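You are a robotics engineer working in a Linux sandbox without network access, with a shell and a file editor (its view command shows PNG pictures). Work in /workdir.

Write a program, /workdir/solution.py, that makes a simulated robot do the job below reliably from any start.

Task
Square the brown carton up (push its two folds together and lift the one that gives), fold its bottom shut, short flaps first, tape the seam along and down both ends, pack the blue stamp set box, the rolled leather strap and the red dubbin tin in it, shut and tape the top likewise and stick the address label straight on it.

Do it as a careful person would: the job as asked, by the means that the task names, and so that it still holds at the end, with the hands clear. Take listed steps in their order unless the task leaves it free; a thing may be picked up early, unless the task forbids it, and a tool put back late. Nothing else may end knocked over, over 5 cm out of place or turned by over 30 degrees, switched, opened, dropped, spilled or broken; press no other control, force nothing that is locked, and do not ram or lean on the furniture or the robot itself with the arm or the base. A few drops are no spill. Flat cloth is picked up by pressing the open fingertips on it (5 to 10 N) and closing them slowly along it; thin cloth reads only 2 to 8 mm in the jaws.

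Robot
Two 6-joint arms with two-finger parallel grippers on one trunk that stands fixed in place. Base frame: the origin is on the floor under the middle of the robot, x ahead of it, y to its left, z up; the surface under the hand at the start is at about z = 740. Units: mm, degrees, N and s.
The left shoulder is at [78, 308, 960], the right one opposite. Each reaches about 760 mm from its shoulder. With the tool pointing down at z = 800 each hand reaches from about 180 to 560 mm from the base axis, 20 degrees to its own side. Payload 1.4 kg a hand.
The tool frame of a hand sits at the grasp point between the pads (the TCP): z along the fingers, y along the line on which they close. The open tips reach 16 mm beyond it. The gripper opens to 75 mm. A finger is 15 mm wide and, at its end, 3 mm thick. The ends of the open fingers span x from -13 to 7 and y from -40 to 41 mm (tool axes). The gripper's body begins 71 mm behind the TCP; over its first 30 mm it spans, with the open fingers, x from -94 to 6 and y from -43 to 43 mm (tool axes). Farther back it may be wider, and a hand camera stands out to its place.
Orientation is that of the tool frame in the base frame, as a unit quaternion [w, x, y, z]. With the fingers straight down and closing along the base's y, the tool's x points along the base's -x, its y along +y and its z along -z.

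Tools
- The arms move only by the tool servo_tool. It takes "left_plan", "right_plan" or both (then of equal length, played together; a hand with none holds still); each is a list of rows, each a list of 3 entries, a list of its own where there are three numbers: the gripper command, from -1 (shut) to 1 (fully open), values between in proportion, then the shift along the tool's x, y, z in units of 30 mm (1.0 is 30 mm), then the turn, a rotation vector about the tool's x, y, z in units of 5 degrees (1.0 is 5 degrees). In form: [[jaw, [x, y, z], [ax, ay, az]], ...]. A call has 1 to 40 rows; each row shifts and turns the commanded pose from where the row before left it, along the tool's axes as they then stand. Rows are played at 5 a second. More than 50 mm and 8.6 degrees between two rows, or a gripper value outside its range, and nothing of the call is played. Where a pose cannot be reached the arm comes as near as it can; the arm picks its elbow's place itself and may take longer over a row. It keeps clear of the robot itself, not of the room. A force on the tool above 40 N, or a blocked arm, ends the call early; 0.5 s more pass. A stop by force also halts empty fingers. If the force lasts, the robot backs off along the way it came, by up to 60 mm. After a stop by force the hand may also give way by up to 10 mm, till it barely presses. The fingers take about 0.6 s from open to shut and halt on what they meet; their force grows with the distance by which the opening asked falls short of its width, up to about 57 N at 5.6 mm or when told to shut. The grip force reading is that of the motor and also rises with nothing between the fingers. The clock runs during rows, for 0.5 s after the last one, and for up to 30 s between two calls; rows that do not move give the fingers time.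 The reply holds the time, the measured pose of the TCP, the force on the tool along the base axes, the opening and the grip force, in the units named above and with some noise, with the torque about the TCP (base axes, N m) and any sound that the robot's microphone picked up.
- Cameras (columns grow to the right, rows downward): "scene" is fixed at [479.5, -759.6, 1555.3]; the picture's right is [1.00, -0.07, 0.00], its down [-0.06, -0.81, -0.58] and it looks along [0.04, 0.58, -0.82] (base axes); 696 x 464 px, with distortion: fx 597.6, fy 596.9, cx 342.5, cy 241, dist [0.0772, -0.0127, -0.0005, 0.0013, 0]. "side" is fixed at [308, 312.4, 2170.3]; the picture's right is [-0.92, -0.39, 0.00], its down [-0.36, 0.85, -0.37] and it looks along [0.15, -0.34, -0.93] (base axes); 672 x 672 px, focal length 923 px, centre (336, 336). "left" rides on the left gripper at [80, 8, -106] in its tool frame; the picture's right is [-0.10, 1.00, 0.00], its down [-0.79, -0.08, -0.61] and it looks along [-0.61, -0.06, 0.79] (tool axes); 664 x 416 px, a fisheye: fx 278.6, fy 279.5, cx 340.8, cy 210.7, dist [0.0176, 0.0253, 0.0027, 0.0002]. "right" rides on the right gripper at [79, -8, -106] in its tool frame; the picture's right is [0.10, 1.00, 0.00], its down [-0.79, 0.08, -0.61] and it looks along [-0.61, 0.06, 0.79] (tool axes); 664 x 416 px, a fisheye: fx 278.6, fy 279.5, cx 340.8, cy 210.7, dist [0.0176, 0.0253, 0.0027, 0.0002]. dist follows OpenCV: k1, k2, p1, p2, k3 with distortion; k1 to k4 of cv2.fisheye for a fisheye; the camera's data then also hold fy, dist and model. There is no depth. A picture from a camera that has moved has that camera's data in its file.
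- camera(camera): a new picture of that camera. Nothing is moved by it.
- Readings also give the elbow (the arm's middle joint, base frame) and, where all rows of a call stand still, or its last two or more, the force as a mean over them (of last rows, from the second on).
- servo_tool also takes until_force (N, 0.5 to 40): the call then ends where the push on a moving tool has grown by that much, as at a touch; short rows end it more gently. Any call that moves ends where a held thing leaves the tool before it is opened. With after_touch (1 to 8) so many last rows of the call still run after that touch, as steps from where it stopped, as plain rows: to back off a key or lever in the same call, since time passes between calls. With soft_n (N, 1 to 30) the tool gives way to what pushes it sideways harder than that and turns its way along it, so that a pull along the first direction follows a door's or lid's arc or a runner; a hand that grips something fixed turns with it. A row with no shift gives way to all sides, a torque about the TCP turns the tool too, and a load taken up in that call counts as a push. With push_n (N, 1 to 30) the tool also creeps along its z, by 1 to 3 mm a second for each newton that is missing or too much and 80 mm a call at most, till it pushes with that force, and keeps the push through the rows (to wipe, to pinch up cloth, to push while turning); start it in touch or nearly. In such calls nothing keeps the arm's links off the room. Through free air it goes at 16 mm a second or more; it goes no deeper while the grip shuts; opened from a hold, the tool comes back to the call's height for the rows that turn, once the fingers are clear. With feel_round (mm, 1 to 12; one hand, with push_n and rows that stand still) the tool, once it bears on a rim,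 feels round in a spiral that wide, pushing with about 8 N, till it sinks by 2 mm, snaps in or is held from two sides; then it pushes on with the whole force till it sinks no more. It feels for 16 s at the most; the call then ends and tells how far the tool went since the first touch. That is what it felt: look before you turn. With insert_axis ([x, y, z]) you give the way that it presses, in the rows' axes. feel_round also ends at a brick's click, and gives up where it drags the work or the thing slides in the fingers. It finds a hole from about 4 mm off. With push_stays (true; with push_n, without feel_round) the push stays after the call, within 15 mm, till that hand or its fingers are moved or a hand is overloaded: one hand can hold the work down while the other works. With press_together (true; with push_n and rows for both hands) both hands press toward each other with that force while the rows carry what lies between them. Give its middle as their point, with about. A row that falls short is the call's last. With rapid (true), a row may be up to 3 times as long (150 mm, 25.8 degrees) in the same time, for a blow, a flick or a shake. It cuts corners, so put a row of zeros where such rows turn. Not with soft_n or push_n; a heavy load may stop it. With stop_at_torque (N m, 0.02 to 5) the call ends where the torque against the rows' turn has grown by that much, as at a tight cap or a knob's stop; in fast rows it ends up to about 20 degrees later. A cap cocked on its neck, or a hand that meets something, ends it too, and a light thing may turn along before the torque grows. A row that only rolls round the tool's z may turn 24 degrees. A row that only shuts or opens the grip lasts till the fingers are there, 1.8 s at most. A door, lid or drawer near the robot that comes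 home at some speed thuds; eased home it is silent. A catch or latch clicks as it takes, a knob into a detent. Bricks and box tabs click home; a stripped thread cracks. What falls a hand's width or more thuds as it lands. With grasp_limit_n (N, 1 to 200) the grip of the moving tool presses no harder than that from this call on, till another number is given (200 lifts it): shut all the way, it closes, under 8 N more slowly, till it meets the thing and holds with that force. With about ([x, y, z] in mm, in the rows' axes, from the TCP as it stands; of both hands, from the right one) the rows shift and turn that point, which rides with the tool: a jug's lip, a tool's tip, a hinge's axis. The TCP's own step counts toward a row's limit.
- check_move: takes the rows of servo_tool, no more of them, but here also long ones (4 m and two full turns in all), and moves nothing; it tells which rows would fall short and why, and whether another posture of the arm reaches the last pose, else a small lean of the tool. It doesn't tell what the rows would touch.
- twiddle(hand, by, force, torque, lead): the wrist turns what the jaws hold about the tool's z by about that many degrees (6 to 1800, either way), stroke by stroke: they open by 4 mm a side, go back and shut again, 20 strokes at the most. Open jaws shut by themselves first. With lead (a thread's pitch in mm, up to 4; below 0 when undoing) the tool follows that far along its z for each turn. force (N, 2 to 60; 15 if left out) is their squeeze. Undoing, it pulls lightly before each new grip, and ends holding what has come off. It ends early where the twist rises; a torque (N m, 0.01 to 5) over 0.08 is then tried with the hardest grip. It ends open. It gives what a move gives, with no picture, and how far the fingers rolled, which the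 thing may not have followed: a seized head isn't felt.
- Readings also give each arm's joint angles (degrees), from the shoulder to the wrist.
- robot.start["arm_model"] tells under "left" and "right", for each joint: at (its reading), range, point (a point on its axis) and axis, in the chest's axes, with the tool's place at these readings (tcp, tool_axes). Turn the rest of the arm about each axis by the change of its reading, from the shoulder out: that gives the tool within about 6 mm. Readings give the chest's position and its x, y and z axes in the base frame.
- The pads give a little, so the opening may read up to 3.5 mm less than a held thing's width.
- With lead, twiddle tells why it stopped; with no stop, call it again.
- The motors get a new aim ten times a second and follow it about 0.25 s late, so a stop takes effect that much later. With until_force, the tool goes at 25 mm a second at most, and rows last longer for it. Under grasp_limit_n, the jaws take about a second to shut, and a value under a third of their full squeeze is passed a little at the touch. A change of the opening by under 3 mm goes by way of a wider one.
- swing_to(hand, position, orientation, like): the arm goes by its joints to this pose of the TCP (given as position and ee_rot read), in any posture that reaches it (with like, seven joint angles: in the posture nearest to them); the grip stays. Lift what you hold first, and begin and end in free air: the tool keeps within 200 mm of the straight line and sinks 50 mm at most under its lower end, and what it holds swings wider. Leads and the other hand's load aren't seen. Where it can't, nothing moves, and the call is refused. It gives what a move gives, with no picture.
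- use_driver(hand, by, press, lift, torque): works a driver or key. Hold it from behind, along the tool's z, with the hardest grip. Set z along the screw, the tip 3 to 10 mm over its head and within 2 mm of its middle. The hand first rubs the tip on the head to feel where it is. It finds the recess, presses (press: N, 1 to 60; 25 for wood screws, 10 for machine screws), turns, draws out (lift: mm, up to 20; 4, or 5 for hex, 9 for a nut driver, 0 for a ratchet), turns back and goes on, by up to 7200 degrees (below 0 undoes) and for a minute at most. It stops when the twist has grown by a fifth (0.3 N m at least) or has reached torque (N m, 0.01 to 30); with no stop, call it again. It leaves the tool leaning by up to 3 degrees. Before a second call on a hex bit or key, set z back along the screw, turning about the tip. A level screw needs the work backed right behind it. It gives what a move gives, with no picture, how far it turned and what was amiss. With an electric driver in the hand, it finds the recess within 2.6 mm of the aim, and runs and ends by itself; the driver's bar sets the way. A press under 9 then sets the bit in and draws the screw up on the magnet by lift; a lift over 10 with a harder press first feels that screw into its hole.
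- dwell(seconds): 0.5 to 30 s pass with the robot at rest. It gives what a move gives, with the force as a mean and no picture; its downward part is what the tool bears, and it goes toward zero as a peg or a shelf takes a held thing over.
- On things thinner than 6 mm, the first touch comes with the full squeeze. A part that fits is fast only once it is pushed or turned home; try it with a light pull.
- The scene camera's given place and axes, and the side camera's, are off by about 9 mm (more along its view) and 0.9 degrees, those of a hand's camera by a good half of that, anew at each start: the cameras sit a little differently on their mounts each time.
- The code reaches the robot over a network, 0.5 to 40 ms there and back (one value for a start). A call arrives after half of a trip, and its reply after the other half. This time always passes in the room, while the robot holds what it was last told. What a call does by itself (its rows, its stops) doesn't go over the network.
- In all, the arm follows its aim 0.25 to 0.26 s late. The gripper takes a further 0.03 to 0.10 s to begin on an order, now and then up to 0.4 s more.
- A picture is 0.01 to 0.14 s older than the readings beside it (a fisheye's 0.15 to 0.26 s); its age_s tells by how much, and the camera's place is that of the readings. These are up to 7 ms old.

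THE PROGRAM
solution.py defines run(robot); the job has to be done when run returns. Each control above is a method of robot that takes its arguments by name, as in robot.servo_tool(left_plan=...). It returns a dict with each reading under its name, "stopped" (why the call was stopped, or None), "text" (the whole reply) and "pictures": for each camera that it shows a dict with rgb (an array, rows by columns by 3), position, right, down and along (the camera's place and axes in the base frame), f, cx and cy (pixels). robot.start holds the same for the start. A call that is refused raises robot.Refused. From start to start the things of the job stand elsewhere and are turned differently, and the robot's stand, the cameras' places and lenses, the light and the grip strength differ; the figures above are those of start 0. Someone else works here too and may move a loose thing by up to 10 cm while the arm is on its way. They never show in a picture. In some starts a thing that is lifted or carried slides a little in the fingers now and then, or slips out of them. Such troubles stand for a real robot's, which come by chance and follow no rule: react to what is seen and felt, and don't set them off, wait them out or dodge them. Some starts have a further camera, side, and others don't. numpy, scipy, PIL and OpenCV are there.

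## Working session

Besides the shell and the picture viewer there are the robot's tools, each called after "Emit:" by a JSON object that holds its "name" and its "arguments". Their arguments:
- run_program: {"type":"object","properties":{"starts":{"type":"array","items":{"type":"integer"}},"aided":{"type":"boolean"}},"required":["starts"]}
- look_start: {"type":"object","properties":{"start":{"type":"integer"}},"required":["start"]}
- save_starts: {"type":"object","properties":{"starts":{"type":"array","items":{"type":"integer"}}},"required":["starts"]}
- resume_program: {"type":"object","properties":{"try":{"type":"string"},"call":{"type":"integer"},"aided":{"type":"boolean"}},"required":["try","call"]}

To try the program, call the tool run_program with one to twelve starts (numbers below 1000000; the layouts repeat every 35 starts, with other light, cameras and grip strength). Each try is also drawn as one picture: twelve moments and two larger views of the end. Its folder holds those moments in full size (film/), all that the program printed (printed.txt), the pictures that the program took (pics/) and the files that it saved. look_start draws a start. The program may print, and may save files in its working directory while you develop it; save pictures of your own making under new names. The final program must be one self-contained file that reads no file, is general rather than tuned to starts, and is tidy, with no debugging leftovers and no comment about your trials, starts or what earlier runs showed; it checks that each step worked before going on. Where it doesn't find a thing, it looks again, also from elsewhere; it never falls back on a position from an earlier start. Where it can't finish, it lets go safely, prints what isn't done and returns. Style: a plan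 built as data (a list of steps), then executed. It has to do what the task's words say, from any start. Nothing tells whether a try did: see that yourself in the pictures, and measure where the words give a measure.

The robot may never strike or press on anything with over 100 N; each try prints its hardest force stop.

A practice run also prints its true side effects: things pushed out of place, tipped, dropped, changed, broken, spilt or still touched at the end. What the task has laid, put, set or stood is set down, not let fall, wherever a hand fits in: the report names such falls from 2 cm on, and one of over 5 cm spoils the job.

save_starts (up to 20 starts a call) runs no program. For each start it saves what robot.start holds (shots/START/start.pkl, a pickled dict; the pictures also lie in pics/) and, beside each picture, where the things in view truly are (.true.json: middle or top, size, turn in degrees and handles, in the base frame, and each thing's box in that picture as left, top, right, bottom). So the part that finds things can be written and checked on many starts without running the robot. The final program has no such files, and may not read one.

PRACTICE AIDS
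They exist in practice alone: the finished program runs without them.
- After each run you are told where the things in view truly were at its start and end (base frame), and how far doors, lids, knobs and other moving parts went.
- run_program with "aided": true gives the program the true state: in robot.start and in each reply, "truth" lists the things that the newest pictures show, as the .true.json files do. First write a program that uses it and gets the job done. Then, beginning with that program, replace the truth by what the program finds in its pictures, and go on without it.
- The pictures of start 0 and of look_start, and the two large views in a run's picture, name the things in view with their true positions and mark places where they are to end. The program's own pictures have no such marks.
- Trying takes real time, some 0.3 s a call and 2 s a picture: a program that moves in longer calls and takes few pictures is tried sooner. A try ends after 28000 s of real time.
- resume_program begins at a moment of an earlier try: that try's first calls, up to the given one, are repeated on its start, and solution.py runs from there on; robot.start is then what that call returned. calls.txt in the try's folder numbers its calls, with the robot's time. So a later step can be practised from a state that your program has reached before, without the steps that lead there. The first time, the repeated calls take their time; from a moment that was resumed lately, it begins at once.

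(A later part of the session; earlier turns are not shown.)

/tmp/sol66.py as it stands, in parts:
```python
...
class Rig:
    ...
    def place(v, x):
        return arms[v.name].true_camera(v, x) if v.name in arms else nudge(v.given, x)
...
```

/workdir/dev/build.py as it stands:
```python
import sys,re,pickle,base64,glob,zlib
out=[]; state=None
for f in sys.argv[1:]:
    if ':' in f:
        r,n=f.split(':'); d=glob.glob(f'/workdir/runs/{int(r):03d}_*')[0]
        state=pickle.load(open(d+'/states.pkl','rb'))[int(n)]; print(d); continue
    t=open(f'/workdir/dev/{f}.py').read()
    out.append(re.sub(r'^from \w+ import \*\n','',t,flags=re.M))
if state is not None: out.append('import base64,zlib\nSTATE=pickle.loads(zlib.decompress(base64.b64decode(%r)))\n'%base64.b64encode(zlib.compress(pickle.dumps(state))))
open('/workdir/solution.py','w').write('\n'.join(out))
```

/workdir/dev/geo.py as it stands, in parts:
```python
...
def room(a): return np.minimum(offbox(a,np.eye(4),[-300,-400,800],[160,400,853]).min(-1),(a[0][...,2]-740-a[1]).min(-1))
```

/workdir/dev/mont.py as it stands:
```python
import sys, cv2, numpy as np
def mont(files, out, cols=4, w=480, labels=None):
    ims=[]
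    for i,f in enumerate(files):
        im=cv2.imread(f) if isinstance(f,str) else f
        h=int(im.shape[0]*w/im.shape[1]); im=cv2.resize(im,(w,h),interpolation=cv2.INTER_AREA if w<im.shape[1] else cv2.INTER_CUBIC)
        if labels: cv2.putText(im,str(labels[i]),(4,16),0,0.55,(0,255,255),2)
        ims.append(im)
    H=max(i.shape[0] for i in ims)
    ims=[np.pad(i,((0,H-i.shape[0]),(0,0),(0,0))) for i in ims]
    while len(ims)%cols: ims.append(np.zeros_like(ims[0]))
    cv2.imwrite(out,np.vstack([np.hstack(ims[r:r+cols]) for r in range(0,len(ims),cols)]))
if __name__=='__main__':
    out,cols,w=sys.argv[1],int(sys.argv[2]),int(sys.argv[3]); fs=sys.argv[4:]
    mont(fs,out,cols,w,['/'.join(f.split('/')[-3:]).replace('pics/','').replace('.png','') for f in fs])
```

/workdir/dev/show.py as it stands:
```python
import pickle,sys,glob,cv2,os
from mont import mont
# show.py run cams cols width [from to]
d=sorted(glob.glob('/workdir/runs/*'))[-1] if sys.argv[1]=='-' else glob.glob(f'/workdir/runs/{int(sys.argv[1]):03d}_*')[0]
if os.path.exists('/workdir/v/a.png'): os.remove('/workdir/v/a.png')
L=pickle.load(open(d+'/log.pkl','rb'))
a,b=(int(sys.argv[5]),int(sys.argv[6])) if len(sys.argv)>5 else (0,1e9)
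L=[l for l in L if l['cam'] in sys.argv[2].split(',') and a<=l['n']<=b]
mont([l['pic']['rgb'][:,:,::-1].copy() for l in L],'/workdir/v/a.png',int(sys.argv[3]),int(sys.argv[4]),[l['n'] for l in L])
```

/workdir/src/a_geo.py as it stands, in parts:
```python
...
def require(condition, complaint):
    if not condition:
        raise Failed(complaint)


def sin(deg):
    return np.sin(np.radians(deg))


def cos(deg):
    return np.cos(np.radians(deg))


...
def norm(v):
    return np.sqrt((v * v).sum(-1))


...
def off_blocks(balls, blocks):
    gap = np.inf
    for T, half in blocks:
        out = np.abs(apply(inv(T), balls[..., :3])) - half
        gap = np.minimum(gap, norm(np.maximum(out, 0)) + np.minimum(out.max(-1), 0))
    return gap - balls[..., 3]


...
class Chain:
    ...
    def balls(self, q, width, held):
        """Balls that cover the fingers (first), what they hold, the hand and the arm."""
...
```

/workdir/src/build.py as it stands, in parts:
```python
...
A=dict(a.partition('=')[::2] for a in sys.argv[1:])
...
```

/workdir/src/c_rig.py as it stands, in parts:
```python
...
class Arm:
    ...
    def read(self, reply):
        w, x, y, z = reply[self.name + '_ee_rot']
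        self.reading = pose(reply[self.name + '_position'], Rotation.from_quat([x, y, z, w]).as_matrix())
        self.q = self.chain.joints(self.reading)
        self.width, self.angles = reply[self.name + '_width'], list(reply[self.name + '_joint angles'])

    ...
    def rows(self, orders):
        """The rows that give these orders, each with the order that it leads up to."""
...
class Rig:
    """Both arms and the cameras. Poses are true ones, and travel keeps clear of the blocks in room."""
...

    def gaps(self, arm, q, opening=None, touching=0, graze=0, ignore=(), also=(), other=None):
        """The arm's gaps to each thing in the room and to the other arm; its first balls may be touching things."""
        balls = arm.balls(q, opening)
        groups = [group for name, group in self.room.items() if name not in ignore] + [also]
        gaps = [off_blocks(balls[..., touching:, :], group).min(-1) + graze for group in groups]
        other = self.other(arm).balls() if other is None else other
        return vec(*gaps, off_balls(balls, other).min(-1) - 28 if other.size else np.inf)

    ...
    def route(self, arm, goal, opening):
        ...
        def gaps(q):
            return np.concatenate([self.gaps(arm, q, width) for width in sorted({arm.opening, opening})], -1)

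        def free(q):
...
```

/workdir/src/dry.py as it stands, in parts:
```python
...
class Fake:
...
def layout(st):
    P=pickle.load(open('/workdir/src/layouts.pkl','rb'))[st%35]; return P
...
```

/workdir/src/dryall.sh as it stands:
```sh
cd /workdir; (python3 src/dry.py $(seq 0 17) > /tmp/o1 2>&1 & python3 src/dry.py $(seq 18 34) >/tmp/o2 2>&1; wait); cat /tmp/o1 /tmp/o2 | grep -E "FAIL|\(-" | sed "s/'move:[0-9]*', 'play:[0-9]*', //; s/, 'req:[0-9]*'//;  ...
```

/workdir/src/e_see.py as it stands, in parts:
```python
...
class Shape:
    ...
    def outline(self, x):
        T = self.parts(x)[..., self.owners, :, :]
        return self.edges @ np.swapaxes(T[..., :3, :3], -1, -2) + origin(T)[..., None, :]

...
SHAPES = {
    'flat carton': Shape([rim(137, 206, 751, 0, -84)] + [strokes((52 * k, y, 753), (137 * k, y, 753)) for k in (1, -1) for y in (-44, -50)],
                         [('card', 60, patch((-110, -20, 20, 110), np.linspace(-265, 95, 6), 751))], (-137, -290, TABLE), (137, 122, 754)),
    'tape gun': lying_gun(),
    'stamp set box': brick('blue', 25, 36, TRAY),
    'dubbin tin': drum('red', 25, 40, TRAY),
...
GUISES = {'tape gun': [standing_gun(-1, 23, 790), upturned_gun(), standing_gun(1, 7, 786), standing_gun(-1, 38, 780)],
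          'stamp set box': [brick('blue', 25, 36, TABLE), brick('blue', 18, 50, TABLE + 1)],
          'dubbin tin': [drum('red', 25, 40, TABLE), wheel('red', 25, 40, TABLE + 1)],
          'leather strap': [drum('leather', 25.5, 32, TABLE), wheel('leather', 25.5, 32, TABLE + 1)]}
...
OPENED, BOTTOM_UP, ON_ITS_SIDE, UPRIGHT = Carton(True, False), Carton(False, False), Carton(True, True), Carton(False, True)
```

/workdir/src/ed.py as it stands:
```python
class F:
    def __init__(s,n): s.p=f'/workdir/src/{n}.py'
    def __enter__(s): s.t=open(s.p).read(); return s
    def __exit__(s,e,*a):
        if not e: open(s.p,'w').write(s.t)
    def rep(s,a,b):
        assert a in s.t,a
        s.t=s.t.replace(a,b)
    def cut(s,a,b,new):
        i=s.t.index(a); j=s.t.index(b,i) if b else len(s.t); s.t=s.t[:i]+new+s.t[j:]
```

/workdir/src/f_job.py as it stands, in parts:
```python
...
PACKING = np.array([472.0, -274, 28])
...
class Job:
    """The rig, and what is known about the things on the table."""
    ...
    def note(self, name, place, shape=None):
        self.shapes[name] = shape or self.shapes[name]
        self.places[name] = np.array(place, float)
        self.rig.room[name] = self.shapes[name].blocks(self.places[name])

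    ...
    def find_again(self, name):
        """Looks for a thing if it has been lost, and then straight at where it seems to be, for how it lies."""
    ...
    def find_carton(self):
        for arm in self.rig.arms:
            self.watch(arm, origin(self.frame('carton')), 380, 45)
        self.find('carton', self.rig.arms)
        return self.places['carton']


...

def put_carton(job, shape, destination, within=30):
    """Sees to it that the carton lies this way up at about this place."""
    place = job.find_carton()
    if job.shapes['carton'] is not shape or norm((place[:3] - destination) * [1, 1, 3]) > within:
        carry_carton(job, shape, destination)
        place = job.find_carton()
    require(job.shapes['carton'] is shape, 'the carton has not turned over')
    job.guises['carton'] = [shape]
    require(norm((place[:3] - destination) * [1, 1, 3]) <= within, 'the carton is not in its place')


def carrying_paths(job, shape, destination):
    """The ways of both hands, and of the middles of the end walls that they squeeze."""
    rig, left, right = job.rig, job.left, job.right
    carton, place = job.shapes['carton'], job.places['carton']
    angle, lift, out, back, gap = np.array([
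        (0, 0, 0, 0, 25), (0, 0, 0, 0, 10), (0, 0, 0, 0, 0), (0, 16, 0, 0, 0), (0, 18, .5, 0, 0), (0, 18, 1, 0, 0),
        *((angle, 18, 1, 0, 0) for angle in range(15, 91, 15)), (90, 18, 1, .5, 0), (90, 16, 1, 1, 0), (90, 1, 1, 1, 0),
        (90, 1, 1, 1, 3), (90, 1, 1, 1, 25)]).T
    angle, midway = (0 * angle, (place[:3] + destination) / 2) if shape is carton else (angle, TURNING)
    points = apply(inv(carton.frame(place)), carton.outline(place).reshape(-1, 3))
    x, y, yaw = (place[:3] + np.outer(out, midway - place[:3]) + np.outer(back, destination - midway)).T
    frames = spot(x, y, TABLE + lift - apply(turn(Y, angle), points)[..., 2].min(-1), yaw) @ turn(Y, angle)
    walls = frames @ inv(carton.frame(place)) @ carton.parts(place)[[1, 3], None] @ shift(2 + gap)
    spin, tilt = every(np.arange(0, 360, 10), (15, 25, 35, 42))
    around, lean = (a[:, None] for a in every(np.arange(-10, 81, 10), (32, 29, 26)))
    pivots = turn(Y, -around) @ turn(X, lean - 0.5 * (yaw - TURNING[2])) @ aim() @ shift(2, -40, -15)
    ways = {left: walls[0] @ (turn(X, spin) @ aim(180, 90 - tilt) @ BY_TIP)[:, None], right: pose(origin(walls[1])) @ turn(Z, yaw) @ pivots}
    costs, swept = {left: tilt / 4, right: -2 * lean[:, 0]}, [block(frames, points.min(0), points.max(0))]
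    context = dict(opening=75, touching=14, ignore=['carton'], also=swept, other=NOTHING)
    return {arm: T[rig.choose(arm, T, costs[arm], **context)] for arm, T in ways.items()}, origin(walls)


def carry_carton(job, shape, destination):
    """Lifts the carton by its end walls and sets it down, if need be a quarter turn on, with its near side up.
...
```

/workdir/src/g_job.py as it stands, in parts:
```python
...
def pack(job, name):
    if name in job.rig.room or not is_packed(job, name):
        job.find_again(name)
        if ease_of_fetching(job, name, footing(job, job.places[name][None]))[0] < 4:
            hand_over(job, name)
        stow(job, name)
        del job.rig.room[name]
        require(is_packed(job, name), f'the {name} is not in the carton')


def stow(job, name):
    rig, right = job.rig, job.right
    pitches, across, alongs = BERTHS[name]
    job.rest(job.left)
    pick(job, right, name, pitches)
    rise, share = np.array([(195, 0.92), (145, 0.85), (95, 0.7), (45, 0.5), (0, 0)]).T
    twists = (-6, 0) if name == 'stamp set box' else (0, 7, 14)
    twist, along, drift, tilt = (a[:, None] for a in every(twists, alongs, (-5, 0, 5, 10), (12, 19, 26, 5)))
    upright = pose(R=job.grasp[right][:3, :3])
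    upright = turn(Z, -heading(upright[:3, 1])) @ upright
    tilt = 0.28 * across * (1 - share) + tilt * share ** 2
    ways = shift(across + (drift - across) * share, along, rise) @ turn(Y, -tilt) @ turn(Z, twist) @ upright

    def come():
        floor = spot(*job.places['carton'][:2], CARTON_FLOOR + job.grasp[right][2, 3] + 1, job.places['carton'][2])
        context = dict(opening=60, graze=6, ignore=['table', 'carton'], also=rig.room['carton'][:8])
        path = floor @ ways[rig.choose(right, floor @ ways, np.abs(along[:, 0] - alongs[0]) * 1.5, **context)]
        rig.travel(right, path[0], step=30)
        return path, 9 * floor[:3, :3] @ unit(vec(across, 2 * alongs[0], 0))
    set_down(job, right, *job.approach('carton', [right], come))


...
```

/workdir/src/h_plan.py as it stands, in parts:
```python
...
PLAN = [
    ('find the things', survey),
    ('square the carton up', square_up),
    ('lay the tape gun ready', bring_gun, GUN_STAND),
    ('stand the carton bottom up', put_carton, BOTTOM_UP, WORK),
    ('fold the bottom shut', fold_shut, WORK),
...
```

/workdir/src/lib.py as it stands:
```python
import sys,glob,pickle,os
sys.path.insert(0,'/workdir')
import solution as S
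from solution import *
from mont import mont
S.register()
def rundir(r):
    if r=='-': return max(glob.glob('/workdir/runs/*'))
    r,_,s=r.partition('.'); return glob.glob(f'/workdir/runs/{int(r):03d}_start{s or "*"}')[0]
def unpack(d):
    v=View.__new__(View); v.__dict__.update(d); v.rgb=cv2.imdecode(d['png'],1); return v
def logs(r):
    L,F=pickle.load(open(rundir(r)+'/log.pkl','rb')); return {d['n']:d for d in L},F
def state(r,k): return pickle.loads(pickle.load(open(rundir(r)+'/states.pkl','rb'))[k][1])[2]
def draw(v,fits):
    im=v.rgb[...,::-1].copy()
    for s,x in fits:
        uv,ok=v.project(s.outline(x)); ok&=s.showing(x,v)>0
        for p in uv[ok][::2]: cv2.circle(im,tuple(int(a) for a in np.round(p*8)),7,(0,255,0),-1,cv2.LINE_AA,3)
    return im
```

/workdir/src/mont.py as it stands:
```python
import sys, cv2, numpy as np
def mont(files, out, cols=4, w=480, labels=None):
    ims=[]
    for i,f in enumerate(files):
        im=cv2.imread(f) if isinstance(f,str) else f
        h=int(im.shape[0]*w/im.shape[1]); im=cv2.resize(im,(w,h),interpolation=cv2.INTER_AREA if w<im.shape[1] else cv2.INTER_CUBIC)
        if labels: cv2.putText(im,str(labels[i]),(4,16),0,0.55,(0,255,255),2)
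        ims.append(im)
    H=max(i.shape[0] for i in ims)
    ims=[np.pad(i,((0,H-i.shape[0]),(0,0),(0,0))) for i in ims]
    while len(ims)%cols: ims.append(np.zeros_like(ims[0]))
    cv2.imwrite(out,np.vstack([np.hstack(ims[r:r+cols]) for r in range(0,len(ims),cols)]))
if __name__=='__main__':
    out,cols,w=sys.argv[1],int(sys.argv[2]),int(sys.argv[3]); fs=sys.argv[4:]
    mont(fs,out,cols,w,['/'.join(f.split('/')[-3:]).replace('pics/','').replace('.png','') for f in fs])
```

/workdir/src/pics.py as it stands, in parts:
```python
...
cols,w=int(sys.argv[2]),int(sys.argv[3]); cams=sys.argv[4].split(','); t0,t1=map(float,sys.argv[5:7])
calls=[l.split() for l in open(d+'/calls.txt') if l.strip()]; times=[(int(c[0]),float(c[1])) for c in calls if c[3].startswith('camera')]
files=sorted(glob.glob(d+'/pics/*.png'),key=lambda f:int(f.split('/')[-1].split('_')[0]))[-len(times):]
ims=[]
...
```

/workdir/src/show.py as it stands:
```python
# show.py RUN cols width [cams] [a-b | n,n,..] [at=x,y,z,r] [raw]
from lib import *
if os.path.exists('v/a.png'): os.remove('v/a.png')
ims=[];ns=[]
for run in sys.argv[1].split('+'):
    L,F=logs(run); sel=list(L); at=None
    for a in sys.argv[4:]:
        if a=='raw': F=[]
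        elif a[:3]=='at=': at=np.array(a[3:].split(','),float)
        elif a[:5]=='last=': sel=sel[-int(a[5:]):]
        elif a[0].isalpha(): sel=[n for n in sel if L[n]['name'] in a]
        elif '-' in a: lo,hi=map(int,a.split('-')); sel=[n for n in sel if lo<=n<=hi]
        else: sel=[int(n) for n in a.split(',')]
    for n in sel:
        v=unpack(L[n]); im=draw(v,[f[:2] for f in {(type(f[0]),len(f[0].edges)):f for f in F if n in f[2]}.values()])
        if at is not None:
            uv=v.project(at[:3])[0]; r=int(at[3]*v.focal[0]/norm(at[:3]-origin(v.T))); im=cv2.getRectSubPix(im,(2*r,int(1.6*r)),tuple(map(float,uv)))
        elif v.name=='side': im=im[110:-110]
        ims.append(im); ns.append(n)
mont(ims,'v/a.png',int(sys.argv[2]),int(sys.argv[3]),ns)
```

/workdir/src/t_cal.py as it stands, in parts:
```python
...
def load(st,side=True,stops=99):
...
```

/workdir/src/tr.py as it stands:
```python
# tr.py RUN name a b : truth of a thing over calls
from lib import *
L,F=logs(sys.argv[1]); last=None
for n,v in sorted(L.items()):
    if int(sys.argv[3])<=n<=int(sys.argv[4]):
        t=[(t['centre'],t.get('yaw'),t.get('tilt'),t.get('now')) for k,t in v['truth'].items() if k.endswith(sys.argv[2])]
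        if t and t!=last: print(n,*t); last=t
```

Emit:
{"name": "resume_program", "arguments": {"try": "106_start1031", "call": 315, "aided": true}}

```text
start 1031: the program ran to its end; ended at 616 s after 154 calls; force stops 0; side effects: none; picture: runs/107_start1031/film.png
truly, at the start (base frame, mm): brown carton middle [518.0, -211.0, 742.0], turned -86.0 degrees; blue stamp set box middle [528.0, 68.0, 762.0], turned -91.0 degrees; brown carton inside top [474.0, -215.0, 828.0], turned -86.0 degrees; rolled leather strap middle [440.0, 112.0, 760.0], turned -91.0 degrees; red dubbin tin middle [439.0, 26.0, 764.0], turned -91.0 degrees; address label middle [686.0, 65.0, 815.0], turned -69.0 degrees; brown carton left bottom flap middle [426.0, -183.0, 749.0], turned to 0.0 degrees (shut 90.0, open 0.0); brown carton front bottom flap middle [425.0, -218.0, 742.0], turned to 0.0 degrees (shut 90.0, open 0.0); brown carton left wall middle [516.0, -176.0, 749.0], turned to 2.0 degrees (shut 90.0, open 0.0); brown carton back bottom flap middle [438.0, -388.0, 752.0], turned to 0.0 degrees (shut 90.0, open 0.0); brown carton right bottom flap middle [444.0, -423.0, 745.0], turned to -0.0 degrees (shut 90.0, open 0.0); brown carton back wall middle [531.0, -381.0, 752.0], turned to 178.0 degrees (shut 90.0, open 0.0); brown carton left top flap middle [605.0, -170.0, 749.0], turned to 0.0 degrees (shut 90.0, open 0.0); prize tray middle [482.0, 69.0, 746.0], turned -91.0 degrees; brown carton front top flap middle [612.0, -204.0, 742.0], turned to 0.0 degrees (shut 90.0, open 0.0); brown carton right wall middle [534.0, -416.0, 745.0], turned to 2.0 degrees (shut 90.0, open 0.0)
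truly, at the end (base frame, mm): brown carton middle [546.0, -233.0, 792.0], turned -61.0 degrees; blue stamp set box middle [506.0, -258.0, 765.0], turned -64.0 degrees; brown carton inside top [471.0, -275.0, 748.0], turned -61.0 degrees; rolled leather strap middle [468.0, -340.0, 763.0], turned 170.0 degrees; red dubbin tin middle [425.0, -260.0, 767.0], turned -93.0 degrees; address label middle [686.0, 65.0, 815.0], turned -69.0 degrees; brown carton back top flap middle [398.0, -323.0, 886.0], turned to 0.4 degrees (shut 90.0, open 0.0); brown carton front top flap middle [546.0, -233.0, 886.0], turned to 0.4 degrees (shut 90.0, open 0.0); brown carton right top flap middle [532.0, -385.0, 882.0], turned to -1.5 degrees (shut 90.0, open 0.0); brown carton left top flap middle [413.0, -172.0, 882.0], turned to 0.1 degrees (shut 90.0, open 0.0); brown carton back wall middle [398.0, -323.0, 792.0], turned to 92.3 degrees (shut 90.0, open 0.0); brown carton right wall middle [531.0, -385.0, 792.0], turned to 87.7 degrees (shut 90.0, open 0.0); brown carton left wall middle [413.0, -172.0, 792.0], turned to 87.7 degrees (shut 90.0, open 0.0); brown carton back bottom flap middle [436.0, -302.0, 742.0], turned to 90.0 degrees (shut 90.0, open 0.0); brown carton right bottom flap middle [509.0, -348.0, 745.0], turned to 89.7 degrees (shut 90.0, open 0.0); brown carton front bottom flap middle [509.0, -254.0, 742.0], turned to 90.0 degrees (shut 90.0, open 0.0)
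truly, parts that move: brown carton left bottom flap turns from 90 (shut) to 0 (open) degrees: 0 at the start, 0 to 95.9 on the way, 89.7 at the end; brown carton front bottom flap turns from 90 (shut) to 0 (open) degrees: 0 at the start, 0 to 90.3 on the way, 90 at the end; brown carton left wall turns from 90 (shut) to 0 (open) degrees: 2 at the start, 2 to 135 on the way, 87.7 at the end; brown carton back bottom flap turns from 90 (shut) to 0 (open) degrees: 0 at the start, 0 to 90.3 on the way, 90 at the end; brown carton right bottom flap turns from 90 (shut) to 0 (open) degrees: -0 at the start, -0 to 101.5 on the way, 89.7 at the end; brown carton back wall turns from 90 (shut) to 0 (open) degrees: 178 at the start, 45 to 178 on the way, 92.3 at the end; brown carton left top flap turns from 90 (shut) to 0 (open) degrees: 0 at the start, 0 to 0.1 on the way, 0.1 at the end; brown carton front top flap turns from 90 (shut) to 0 (open) degrees: 0 at the start, -0.9 to 3.4 on the way, 0.4 at the end
```

```bash
cd /workdir; grep -E "see.*carton|Could|DONE|FAIL|STOP|set_down r|pick r" runs/107_start1031/out.txt | cut -c1-130 | head -24; python3 src/tr.py 107.1031 "brown carton" 315 500
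```

```text
    361 pick r e-1,1,2,0,0,0 F0,-1,5 w70/0  | 547,-232,792 y-62 t90 lw=87
    364 pick r e0,5,1,2,0,0 F2,1,10 w50/18  | 547,-232,792 y-62 t90 lw=87
    366 pick r e-1,2,-4,0,0,0 F0,0,-4 w50/17  | 547,-232,792 y-62 t90 lw=87
  see 372 carton 469,-274,28,-4,2,0,1,2 ev 65  | 547,-232,792 y-62 t90 lw=87
    376 set_down r e-1,0,-3,0,0,0 F-1,0,-2 w50/17  | 547,-232,792 y-62 t90 lw=87
    391 set_down r e1,1,2,0,0,0 F0,0,0 w61/0  | 547,-232,792 y-62 t90 lw=87
    393 set_down r e-1,2,1,0,0,1 F0,0,-1 w61/0  | 547,-232,792 y-62 t90 lw=87
DONE 8 pack the stamp set box call 398 t=520
  see 414 carton 469,-274,28,-4,1,0,1,2 ev 67  | 547,-232,792 y-62 t90 lw=87
DONE 9 pack the leather strap call 435 t=565
  see 452 carton 469,-276,29,-3,2,0,1,0 ev 63  | 546,-233,792 y-61 t90 lw=87
DONE 10 pack the dubbin tin call 469 t=616
320 ([547.0, -232.0, 792.0], -62.0, 90, None)
434 ([546.0, -233.0, 792.0], -61.0, 90, None)
```

```bash
cd /workdir; cat src/x_look.py; cat > src/t_moved.py <<'EOF'
# t_moved.py LAYOUT STEPS.. : the carton is moved by 100 mm before a step
import sys,copy; A=sys.argv[1:]; sys.argv=['x']; sys.path.insert(0,'/workdir/src')
exec(open('/workdir/src/dry.py').read().split("for st in [int")[0])
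Rig.choose=choose; Rig.play=play
st=int(A[0]); job=Job(Fake(st)); job.lay=layout(st); D=float(os.environ.get('D',95))
for k,(name,step,*args) in enumerate(PLAN[:max(map(int,A[1:]))+1]):
    if str(k) in A[1:]:
        o=[]
        for a in range(0,360,45):
            j=copy.deepcopy(job,{id(s):s for s in (OPENED,BOTTOM_UP,ON_ITS_SIDE,UPRIGHT,*SHAPES.values(),*sum(GUISES.values(),[]))})
            p=j.places['carton'].copy(); p[:2]+=D*np.r_[cos(a),sin(a)]; j.note('carton',p)
            pts=np.pad(j.shapes['carton'].outline(p).reshape(-1,3),((0,0),(0,1)))
            if off_blocks(pts,[b for n in ('tray','label','tape gun','board') for b in j.rig.room[n]]).min()<0: continue
            try: step(j,*args); o.append(f'{a}:ok')
            except Exception as e: o.append(f"{a}:{[f.name for f in traceback.extract_tb(e.__traceback__) if f.name not in ('req','choose','come','approach','route','route2','travel','play','move')][-1][:8]}-{str(e)[4]}")
        print(st,k,*o,flush=True)
    step(job,*args)
EOF
python3 src/build.py retry=1 trace=1-19 from=106.1031:8 exp=look; (python3 src/t_moved.py 1 3 4 6 7 8 11 13 > /tmp/m1 2>&1 &); sleep 3
```

```text
def exp(job):
    rig=job.rig
    for a in rig.arms: a.restart()
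    rig.look(*rig.arms); print(I(apply(job.right.here,FINGERTIP)),I(apply(job.left.here,FINGERTIP)),tell(rig.robot))
resume 106_start1031 315
```

Emit:
{"name": "resume_program", "arguments": {"try": "106_start1031", "call": 353, "aided": true}}

```text
start 1031: the program ran to its end; ended at 504 s after 6 calls; force stops 0; side effects: prize stamps is still touched; picture: runs/108_start1031/film.png
truly, at the start (base frame, mm): brown carton middle [518.0, -211.0, 742.0], turned -86.0 degrees; blue stamp set box middle [528.0, 68.0, 762.0], turned -91.0 degrees; brown carton inside top [474.0, -215.0, 828.0], turned -86.0 degrees; rolled leather strap middle [440.0, 112.0, 760.0], turned -91.0 degrees; red dubbin tin middle [439.0, 26.0, 764.0], turned -91.0 degrees; address label middle [686.0, 65.0, 815.0], turned -69.0 degrees; brown carton left bottom flap middle [426.0, -183.0, 749.0], turned to 0.0 degrees (shut 90.0, open 0.0); brown carton front bottom flap middle [425.0, -218.0, 742.0], turned to 0.0 degrees (shut 90.0, open 0.0); brown carton left wall middle [516.0, -176.0, 749.0], turned to 2.0 degrees (shut 90.0, open 0.0); brown carton back bottom flap middle [438.0, -388.0, 752.0], turned to 0.0 degrees (shut 90.0, open 0.0); brown carton right bottom flap middle [444.0, -423.0, 745.0], turned to -0.0 degrees (shut 90.0, open 0.0); brown carton back wall middle [531.0, -381.0, 752.0], turned to 178.0 degrees (shut 90.0, open 0.0); brown carton left top flap middle [605.0, -170.0, 749.0], turned to 0.0 degrees (shut 90.0, open 0.0); prize tray middle [482.0, 69.0, 746.0], turned -91.0 degrees; brown carton front top flap middle [612.0, -204.0, 742.0], turned to 0.0 degrees (shut 90.0, open 0.0); brown carton right wall middle [534.0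, -416.0, 745.0], turned to 2.0 degrees (shut 90.0, open 0.0)
truly, at the end (base frame, mm): brown carton middle [462.0, -279.0, 792.0], turned -53.0 degrees; blue stamp set box middle [483.0, -270.0, 948.0], turned -69.0 degrees; brown carton inside top [393.0, -331.0, 748.0], turned -53.0 degrees; rolled leather strap middle [439.0, 101.0, 760.0], turned -92.0 degrees; red dubbin tin middle [437.0, 16.0, 764.0], turned -91.0 degrees; address label middle [686.0, 65.0, 815.0], turned -69.0 degrees; brown carton front top flap middle [459.0, -282.0, 886.0], turned to 5.5 degrees (shut 90.0, open 0.0); brown carton right top flap middle [467.0, -430.0, 882.0], turned to 1.4 degrees (shut 90.0, open 0.0); brown carton left top flap middle [321.0, -236.0, 882.0], turned to 0.1 degrees (shut 90.0, open 0.0); brown carton back top flap middle [327.0, -388.0, 886.0], turned to 0.4 degrees (shut 90.0, open 0.0); brown carton front bottom flap middle [428.0, -305.0, 742.0], turned to 90.0 degrees (shut 90.0, open 0.0); brown carton right wall middle [468.0, -431.0, 792.0], turned to 87.7 degrees (shut 90.0, open 0.0); brown carton left wall middle [321.0, -236.0, 792.0], turned to 87.7 degrees (shut 90.0, open 0.0); brown carton left bottom flap middle [349.0, -270.0, 745.0], turned to 89.8 degrees (shut 90.0, open 0.0); brown carton right bottom flap middle [441.0, -398.0, 745.0], turned to 89.8 degrees (shut 90.0, open 0.0); brown carton back wall middle [327.0, -388.0, 792.0], turned to 92.3 degrees (shut 90.0, open 0.0)
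truly, parts that move: brown carton left bottom flap turns from 90 (shut) to 0 (open) degrees: 0 at the start, 0 to 89.8 on the way, 89.8 at the end; brown carton front bottom flap turns from 90 (shut) to 0 (open) degrees: 0 at the start, 0 to 90.1 on the way, 90 at the end; brown carton left wall turns from 90 (shut) to 0 (open) degrees: 2 at the start, 2 to 87.7 on the way, 87.7 at the end; brown carton back bottom flap turns from 90 (shut) to 0 (open) degrees: 0 at the start, 0 to 90 on the way, 90 at the end; brown carton right bottom flap turns from 90 (shut) to 0 (open) degrees: -0 at the start, -0 to 89.8 on the way, 89.8 at the end; brown carton back wall turns from 90 (shut) to 0 (open) degrees: 178 at the start, 92.3 to 178 on the way, 92.3 at the end; brown carton left top flap turns from 90 (shut) to 0 (open) degrees: 0 at the start, 0 to 0.1 on the way, 0.1 at the end; brown carton front top flap turns from 90 (shut) to 0 (open) degrees: 0 at the start, 0 to 5.5 on the way, 5.5 at the end
```

```bash
cd /workdir; cat /tmp/m1; python3 src/show.py - 3 440 scene,right,side raw
```

```text
1 3 45:ok 90:ok 135:ok 180:ok 225:ok 270:ok 315:ok
1 4 45:ok 90:ok 135:ok 180:ok 225:ok 270:ok 315:ok
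  spy rips 168 14
1 6 90:ok 135:ok 180:ok 225:ok
1 7 0:ok 45:ok 90:ok 135:ok 180:ok 225:ok
1 8 45:tell-e 90:tell-e 135:tell-e 180:tell-e
Traceback (most recent call last):
  File "/workdir/src/t_moved.py", line 17, in <module>
    step(job,*args)
    ~~~~^^^^^^^^^^^
  File "/workdir/solution.py", line 2148, in exp
    rig.look(*rig.arms); print(I(apply(job.right.here,FINGERTIP)),I(apply(job.left.here,FINGERTIP)),tell(rig.robot))
                                                                                                    ~~~~^^^^^^^^^^^
  File "/workdir/solution.py", line 2077, in tell
    for k, t in sorted(tap.truth.items()):
                       ^^^^^^^^^
AttributeError: 'Fake' object has no attribute 'truth'
```

View /workdir/v/a.png

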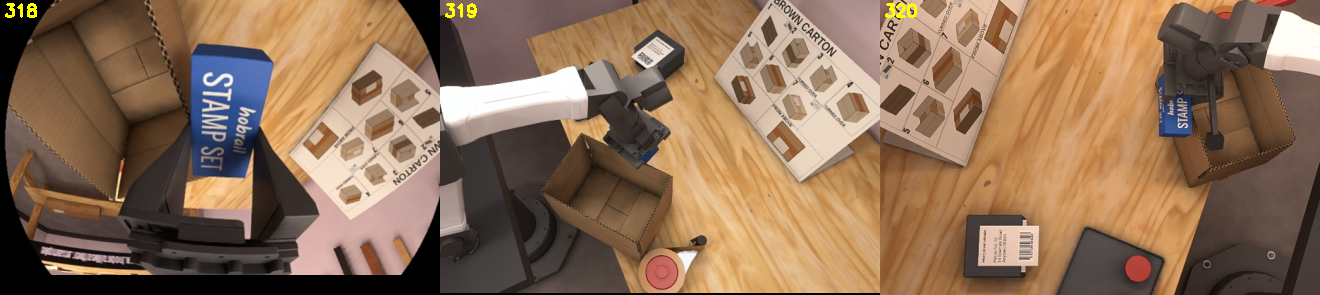

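```bash
cd /workdir/src; cat > _e.py <<'EOF'
from ed import *
with F('c_rig') as f:
    f.rep("ignore=(), also=(), other=None):","ignore=(), also=(), other=None, sag=0):")
    f.rep("        balls = arm.balls(q, opening)\n        groups","        balls = arm.balls(q, opening) - (0, 0, sag, 0)\n        groups")
    f.rep('''            return np.concatenate([self.gaps(arm, q, width) for width in sorted({arm.opening, opening})], -1)
''','''            """With either opening, and also when the hand hangs low, as it does on the move and more so with a load."""
            return np.concatenate([self.gaps(arm, q, arm.opening), self.gaps(arm, q, opening, sag=20 if arm.held.size else 5)], -1)
''')
with F('g_job') as f:
    f.rep("np.array([(195, 0.92), (145","np.array([(200, 0.92), (145")
EOF
python3 _e.py; cd ..; python3 src/build.py retry=1 trace=1-19; sh src/dryall.sh 12
```

```text
2 ok 678 s cpu 26 1:ease(-2, r, opening_paths)
10 ok 759 s cpu 36 1:ease(-4, l, opening_paths) 1:room(-3, l, 1238)
19 ok 691 s cpu 24 1:room(-5, l, 1238) 8:ease(0, l, come)
21 ok 682 s cpu 30 8:ease(-2, r, come)
23 ok 708 s cpu 27 1:room(-5, l, 1230)
32 ok 670 s cpu 27 1:room(-6, l, 1238)
35
```

```bash
cd /workdir; (python3 src/t_moved.py 1 8 11 13 > /tmp/m1 2>&1 & python3 src/t_moved.py 16 3 4 6 7 8 11 13 > /tmp/m2 2>&1; wait); cat /tmp/m1 /tmp/m2 | grep -v spy
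```

```text
1 8 45:ok 90:ok 135:ok 180:ok
1 11 45:carrying-r 90:ok 135:ok 180:ok
1 13 90:ok 135:ok 180:ok
16 3 135:ok 180:ok 225:ok
16 4 45:ok 135:ok 180:ok 225:ok 270:ok 315:ok
16 6 135:ok 180:ok 225:ok 270:carrying-r
16 7 0:ok 45:ok 90:ok 135:ok 180:ok 225:ok
16 8 45:hand_ove-e 90:hand_ove-e 135:ok 180:ok
16 11 45:carrying-r 90:ok 135:ok 180:ok
16 13 90:ok 135:ok 180:ok
```

```bash
cd /workdir/src; cat > _e.py <<'EOF'
from ed import *
with F('f_job') as f:
    f.cut("def put_carton(","def carrying_paths",'''def stands_at(job, destination, within):
    return norm((job.places['carton'][:3] - destination) * [1, 1, 3]) <= within


def put_carton(job, shape, destination, within=30):
    """Sees to it that the carton lies this way up at about this place."""
    job.find_carton()
    if job.shapes['carton'] is not shape or not stands_at(job, destination, within):
        carry_carton(job, shape, destination)
        job.find_carton()
    require(job.shapes['carton'] is shape, 'the carton has not turned over')
    job.guises['carton'] = [shape]
    require(stands_at(job, destination, within), 'the carton is not in its place')


''')
with F('g_job') as f:
    f.rep("""        job.find_again(name)
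        if ease_of""","""        if not stands_at(job, PACKING, 55):
            put_carton(job, UPRIGHT, PACKING, 55)
        job.find_again(name)
        if ease_of""")
EOF
python3 _e.py; cd ..; python3 src/build.py retry=1; python3 src/dry.py 16 | grep -v spy; python3 src/build.py final; cat > src/proof.py <<'EOF'
# proof.py RUN [w]: a row a try: bottom tape (2), goods, top tape (2), end
import sys,glob,cv2,numpy as np
w=int(sys.argv[2]) if len(sys.argv)>2 else 240; rows=[]
for d in sorted(glob.glob(f'/workdir/runs/{sys.argv[1]}*')):
    try:
        calls=[l.split() for l in open(d+'/calls.txt') if l.strip()]; ns=[int(c[0]) for c in calls if c[3].startswith('camera')]
        files=sorted(glob.glob(d+'/pics/*.png'),key=lambda f:int(f.split('/')[-1].split('_')[0]))[-len(ns):]; G=[]
        for k,(n,f) in enumerate(zip(ns,files)):
            if k==0 or n>ns[k-1]+1: G.append({})
            G[-1][f.split('_')[-1][:-4]]=f
        lone=[k for k,g in enumerate(G) if list(g)==['right']]; both=lambda k:'left' in G[k] and 'right' in G[k]
        guns=[k for k in lone if both(k+1) and both(k+2)]; a,b=guns[0],guns[-1]
        p=[k for k in lone if k<b and both(k+1)][-1]
        ims=[cv2.imread(f)[:290,115:550] for f in (G[a+1]['left'],G[a+1]['right'],G[p]['right'],G[b+1]['left'],G[b+1]['right'])]+[cv2.imread(sorted(glob.glob(d+'/film/*'))[-1])]
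        ims=[cv2.resize(i,(w,w*2//3),interpolation=cv2.INTER_AREA) for i in ims]; cv2.putText(ims[0],d.split('start')[-1],(2,16),0,.6,(0,255,255),2); rows.append(np.hstack(ims))
    except Exception as e: print(d,repr(e))
cv2.imwrite('/workdir/v/a.png',np.vstack(rows))
EOF
python3 src/proof.py 105
```

```text
16 ok 689 s cpu 23
```

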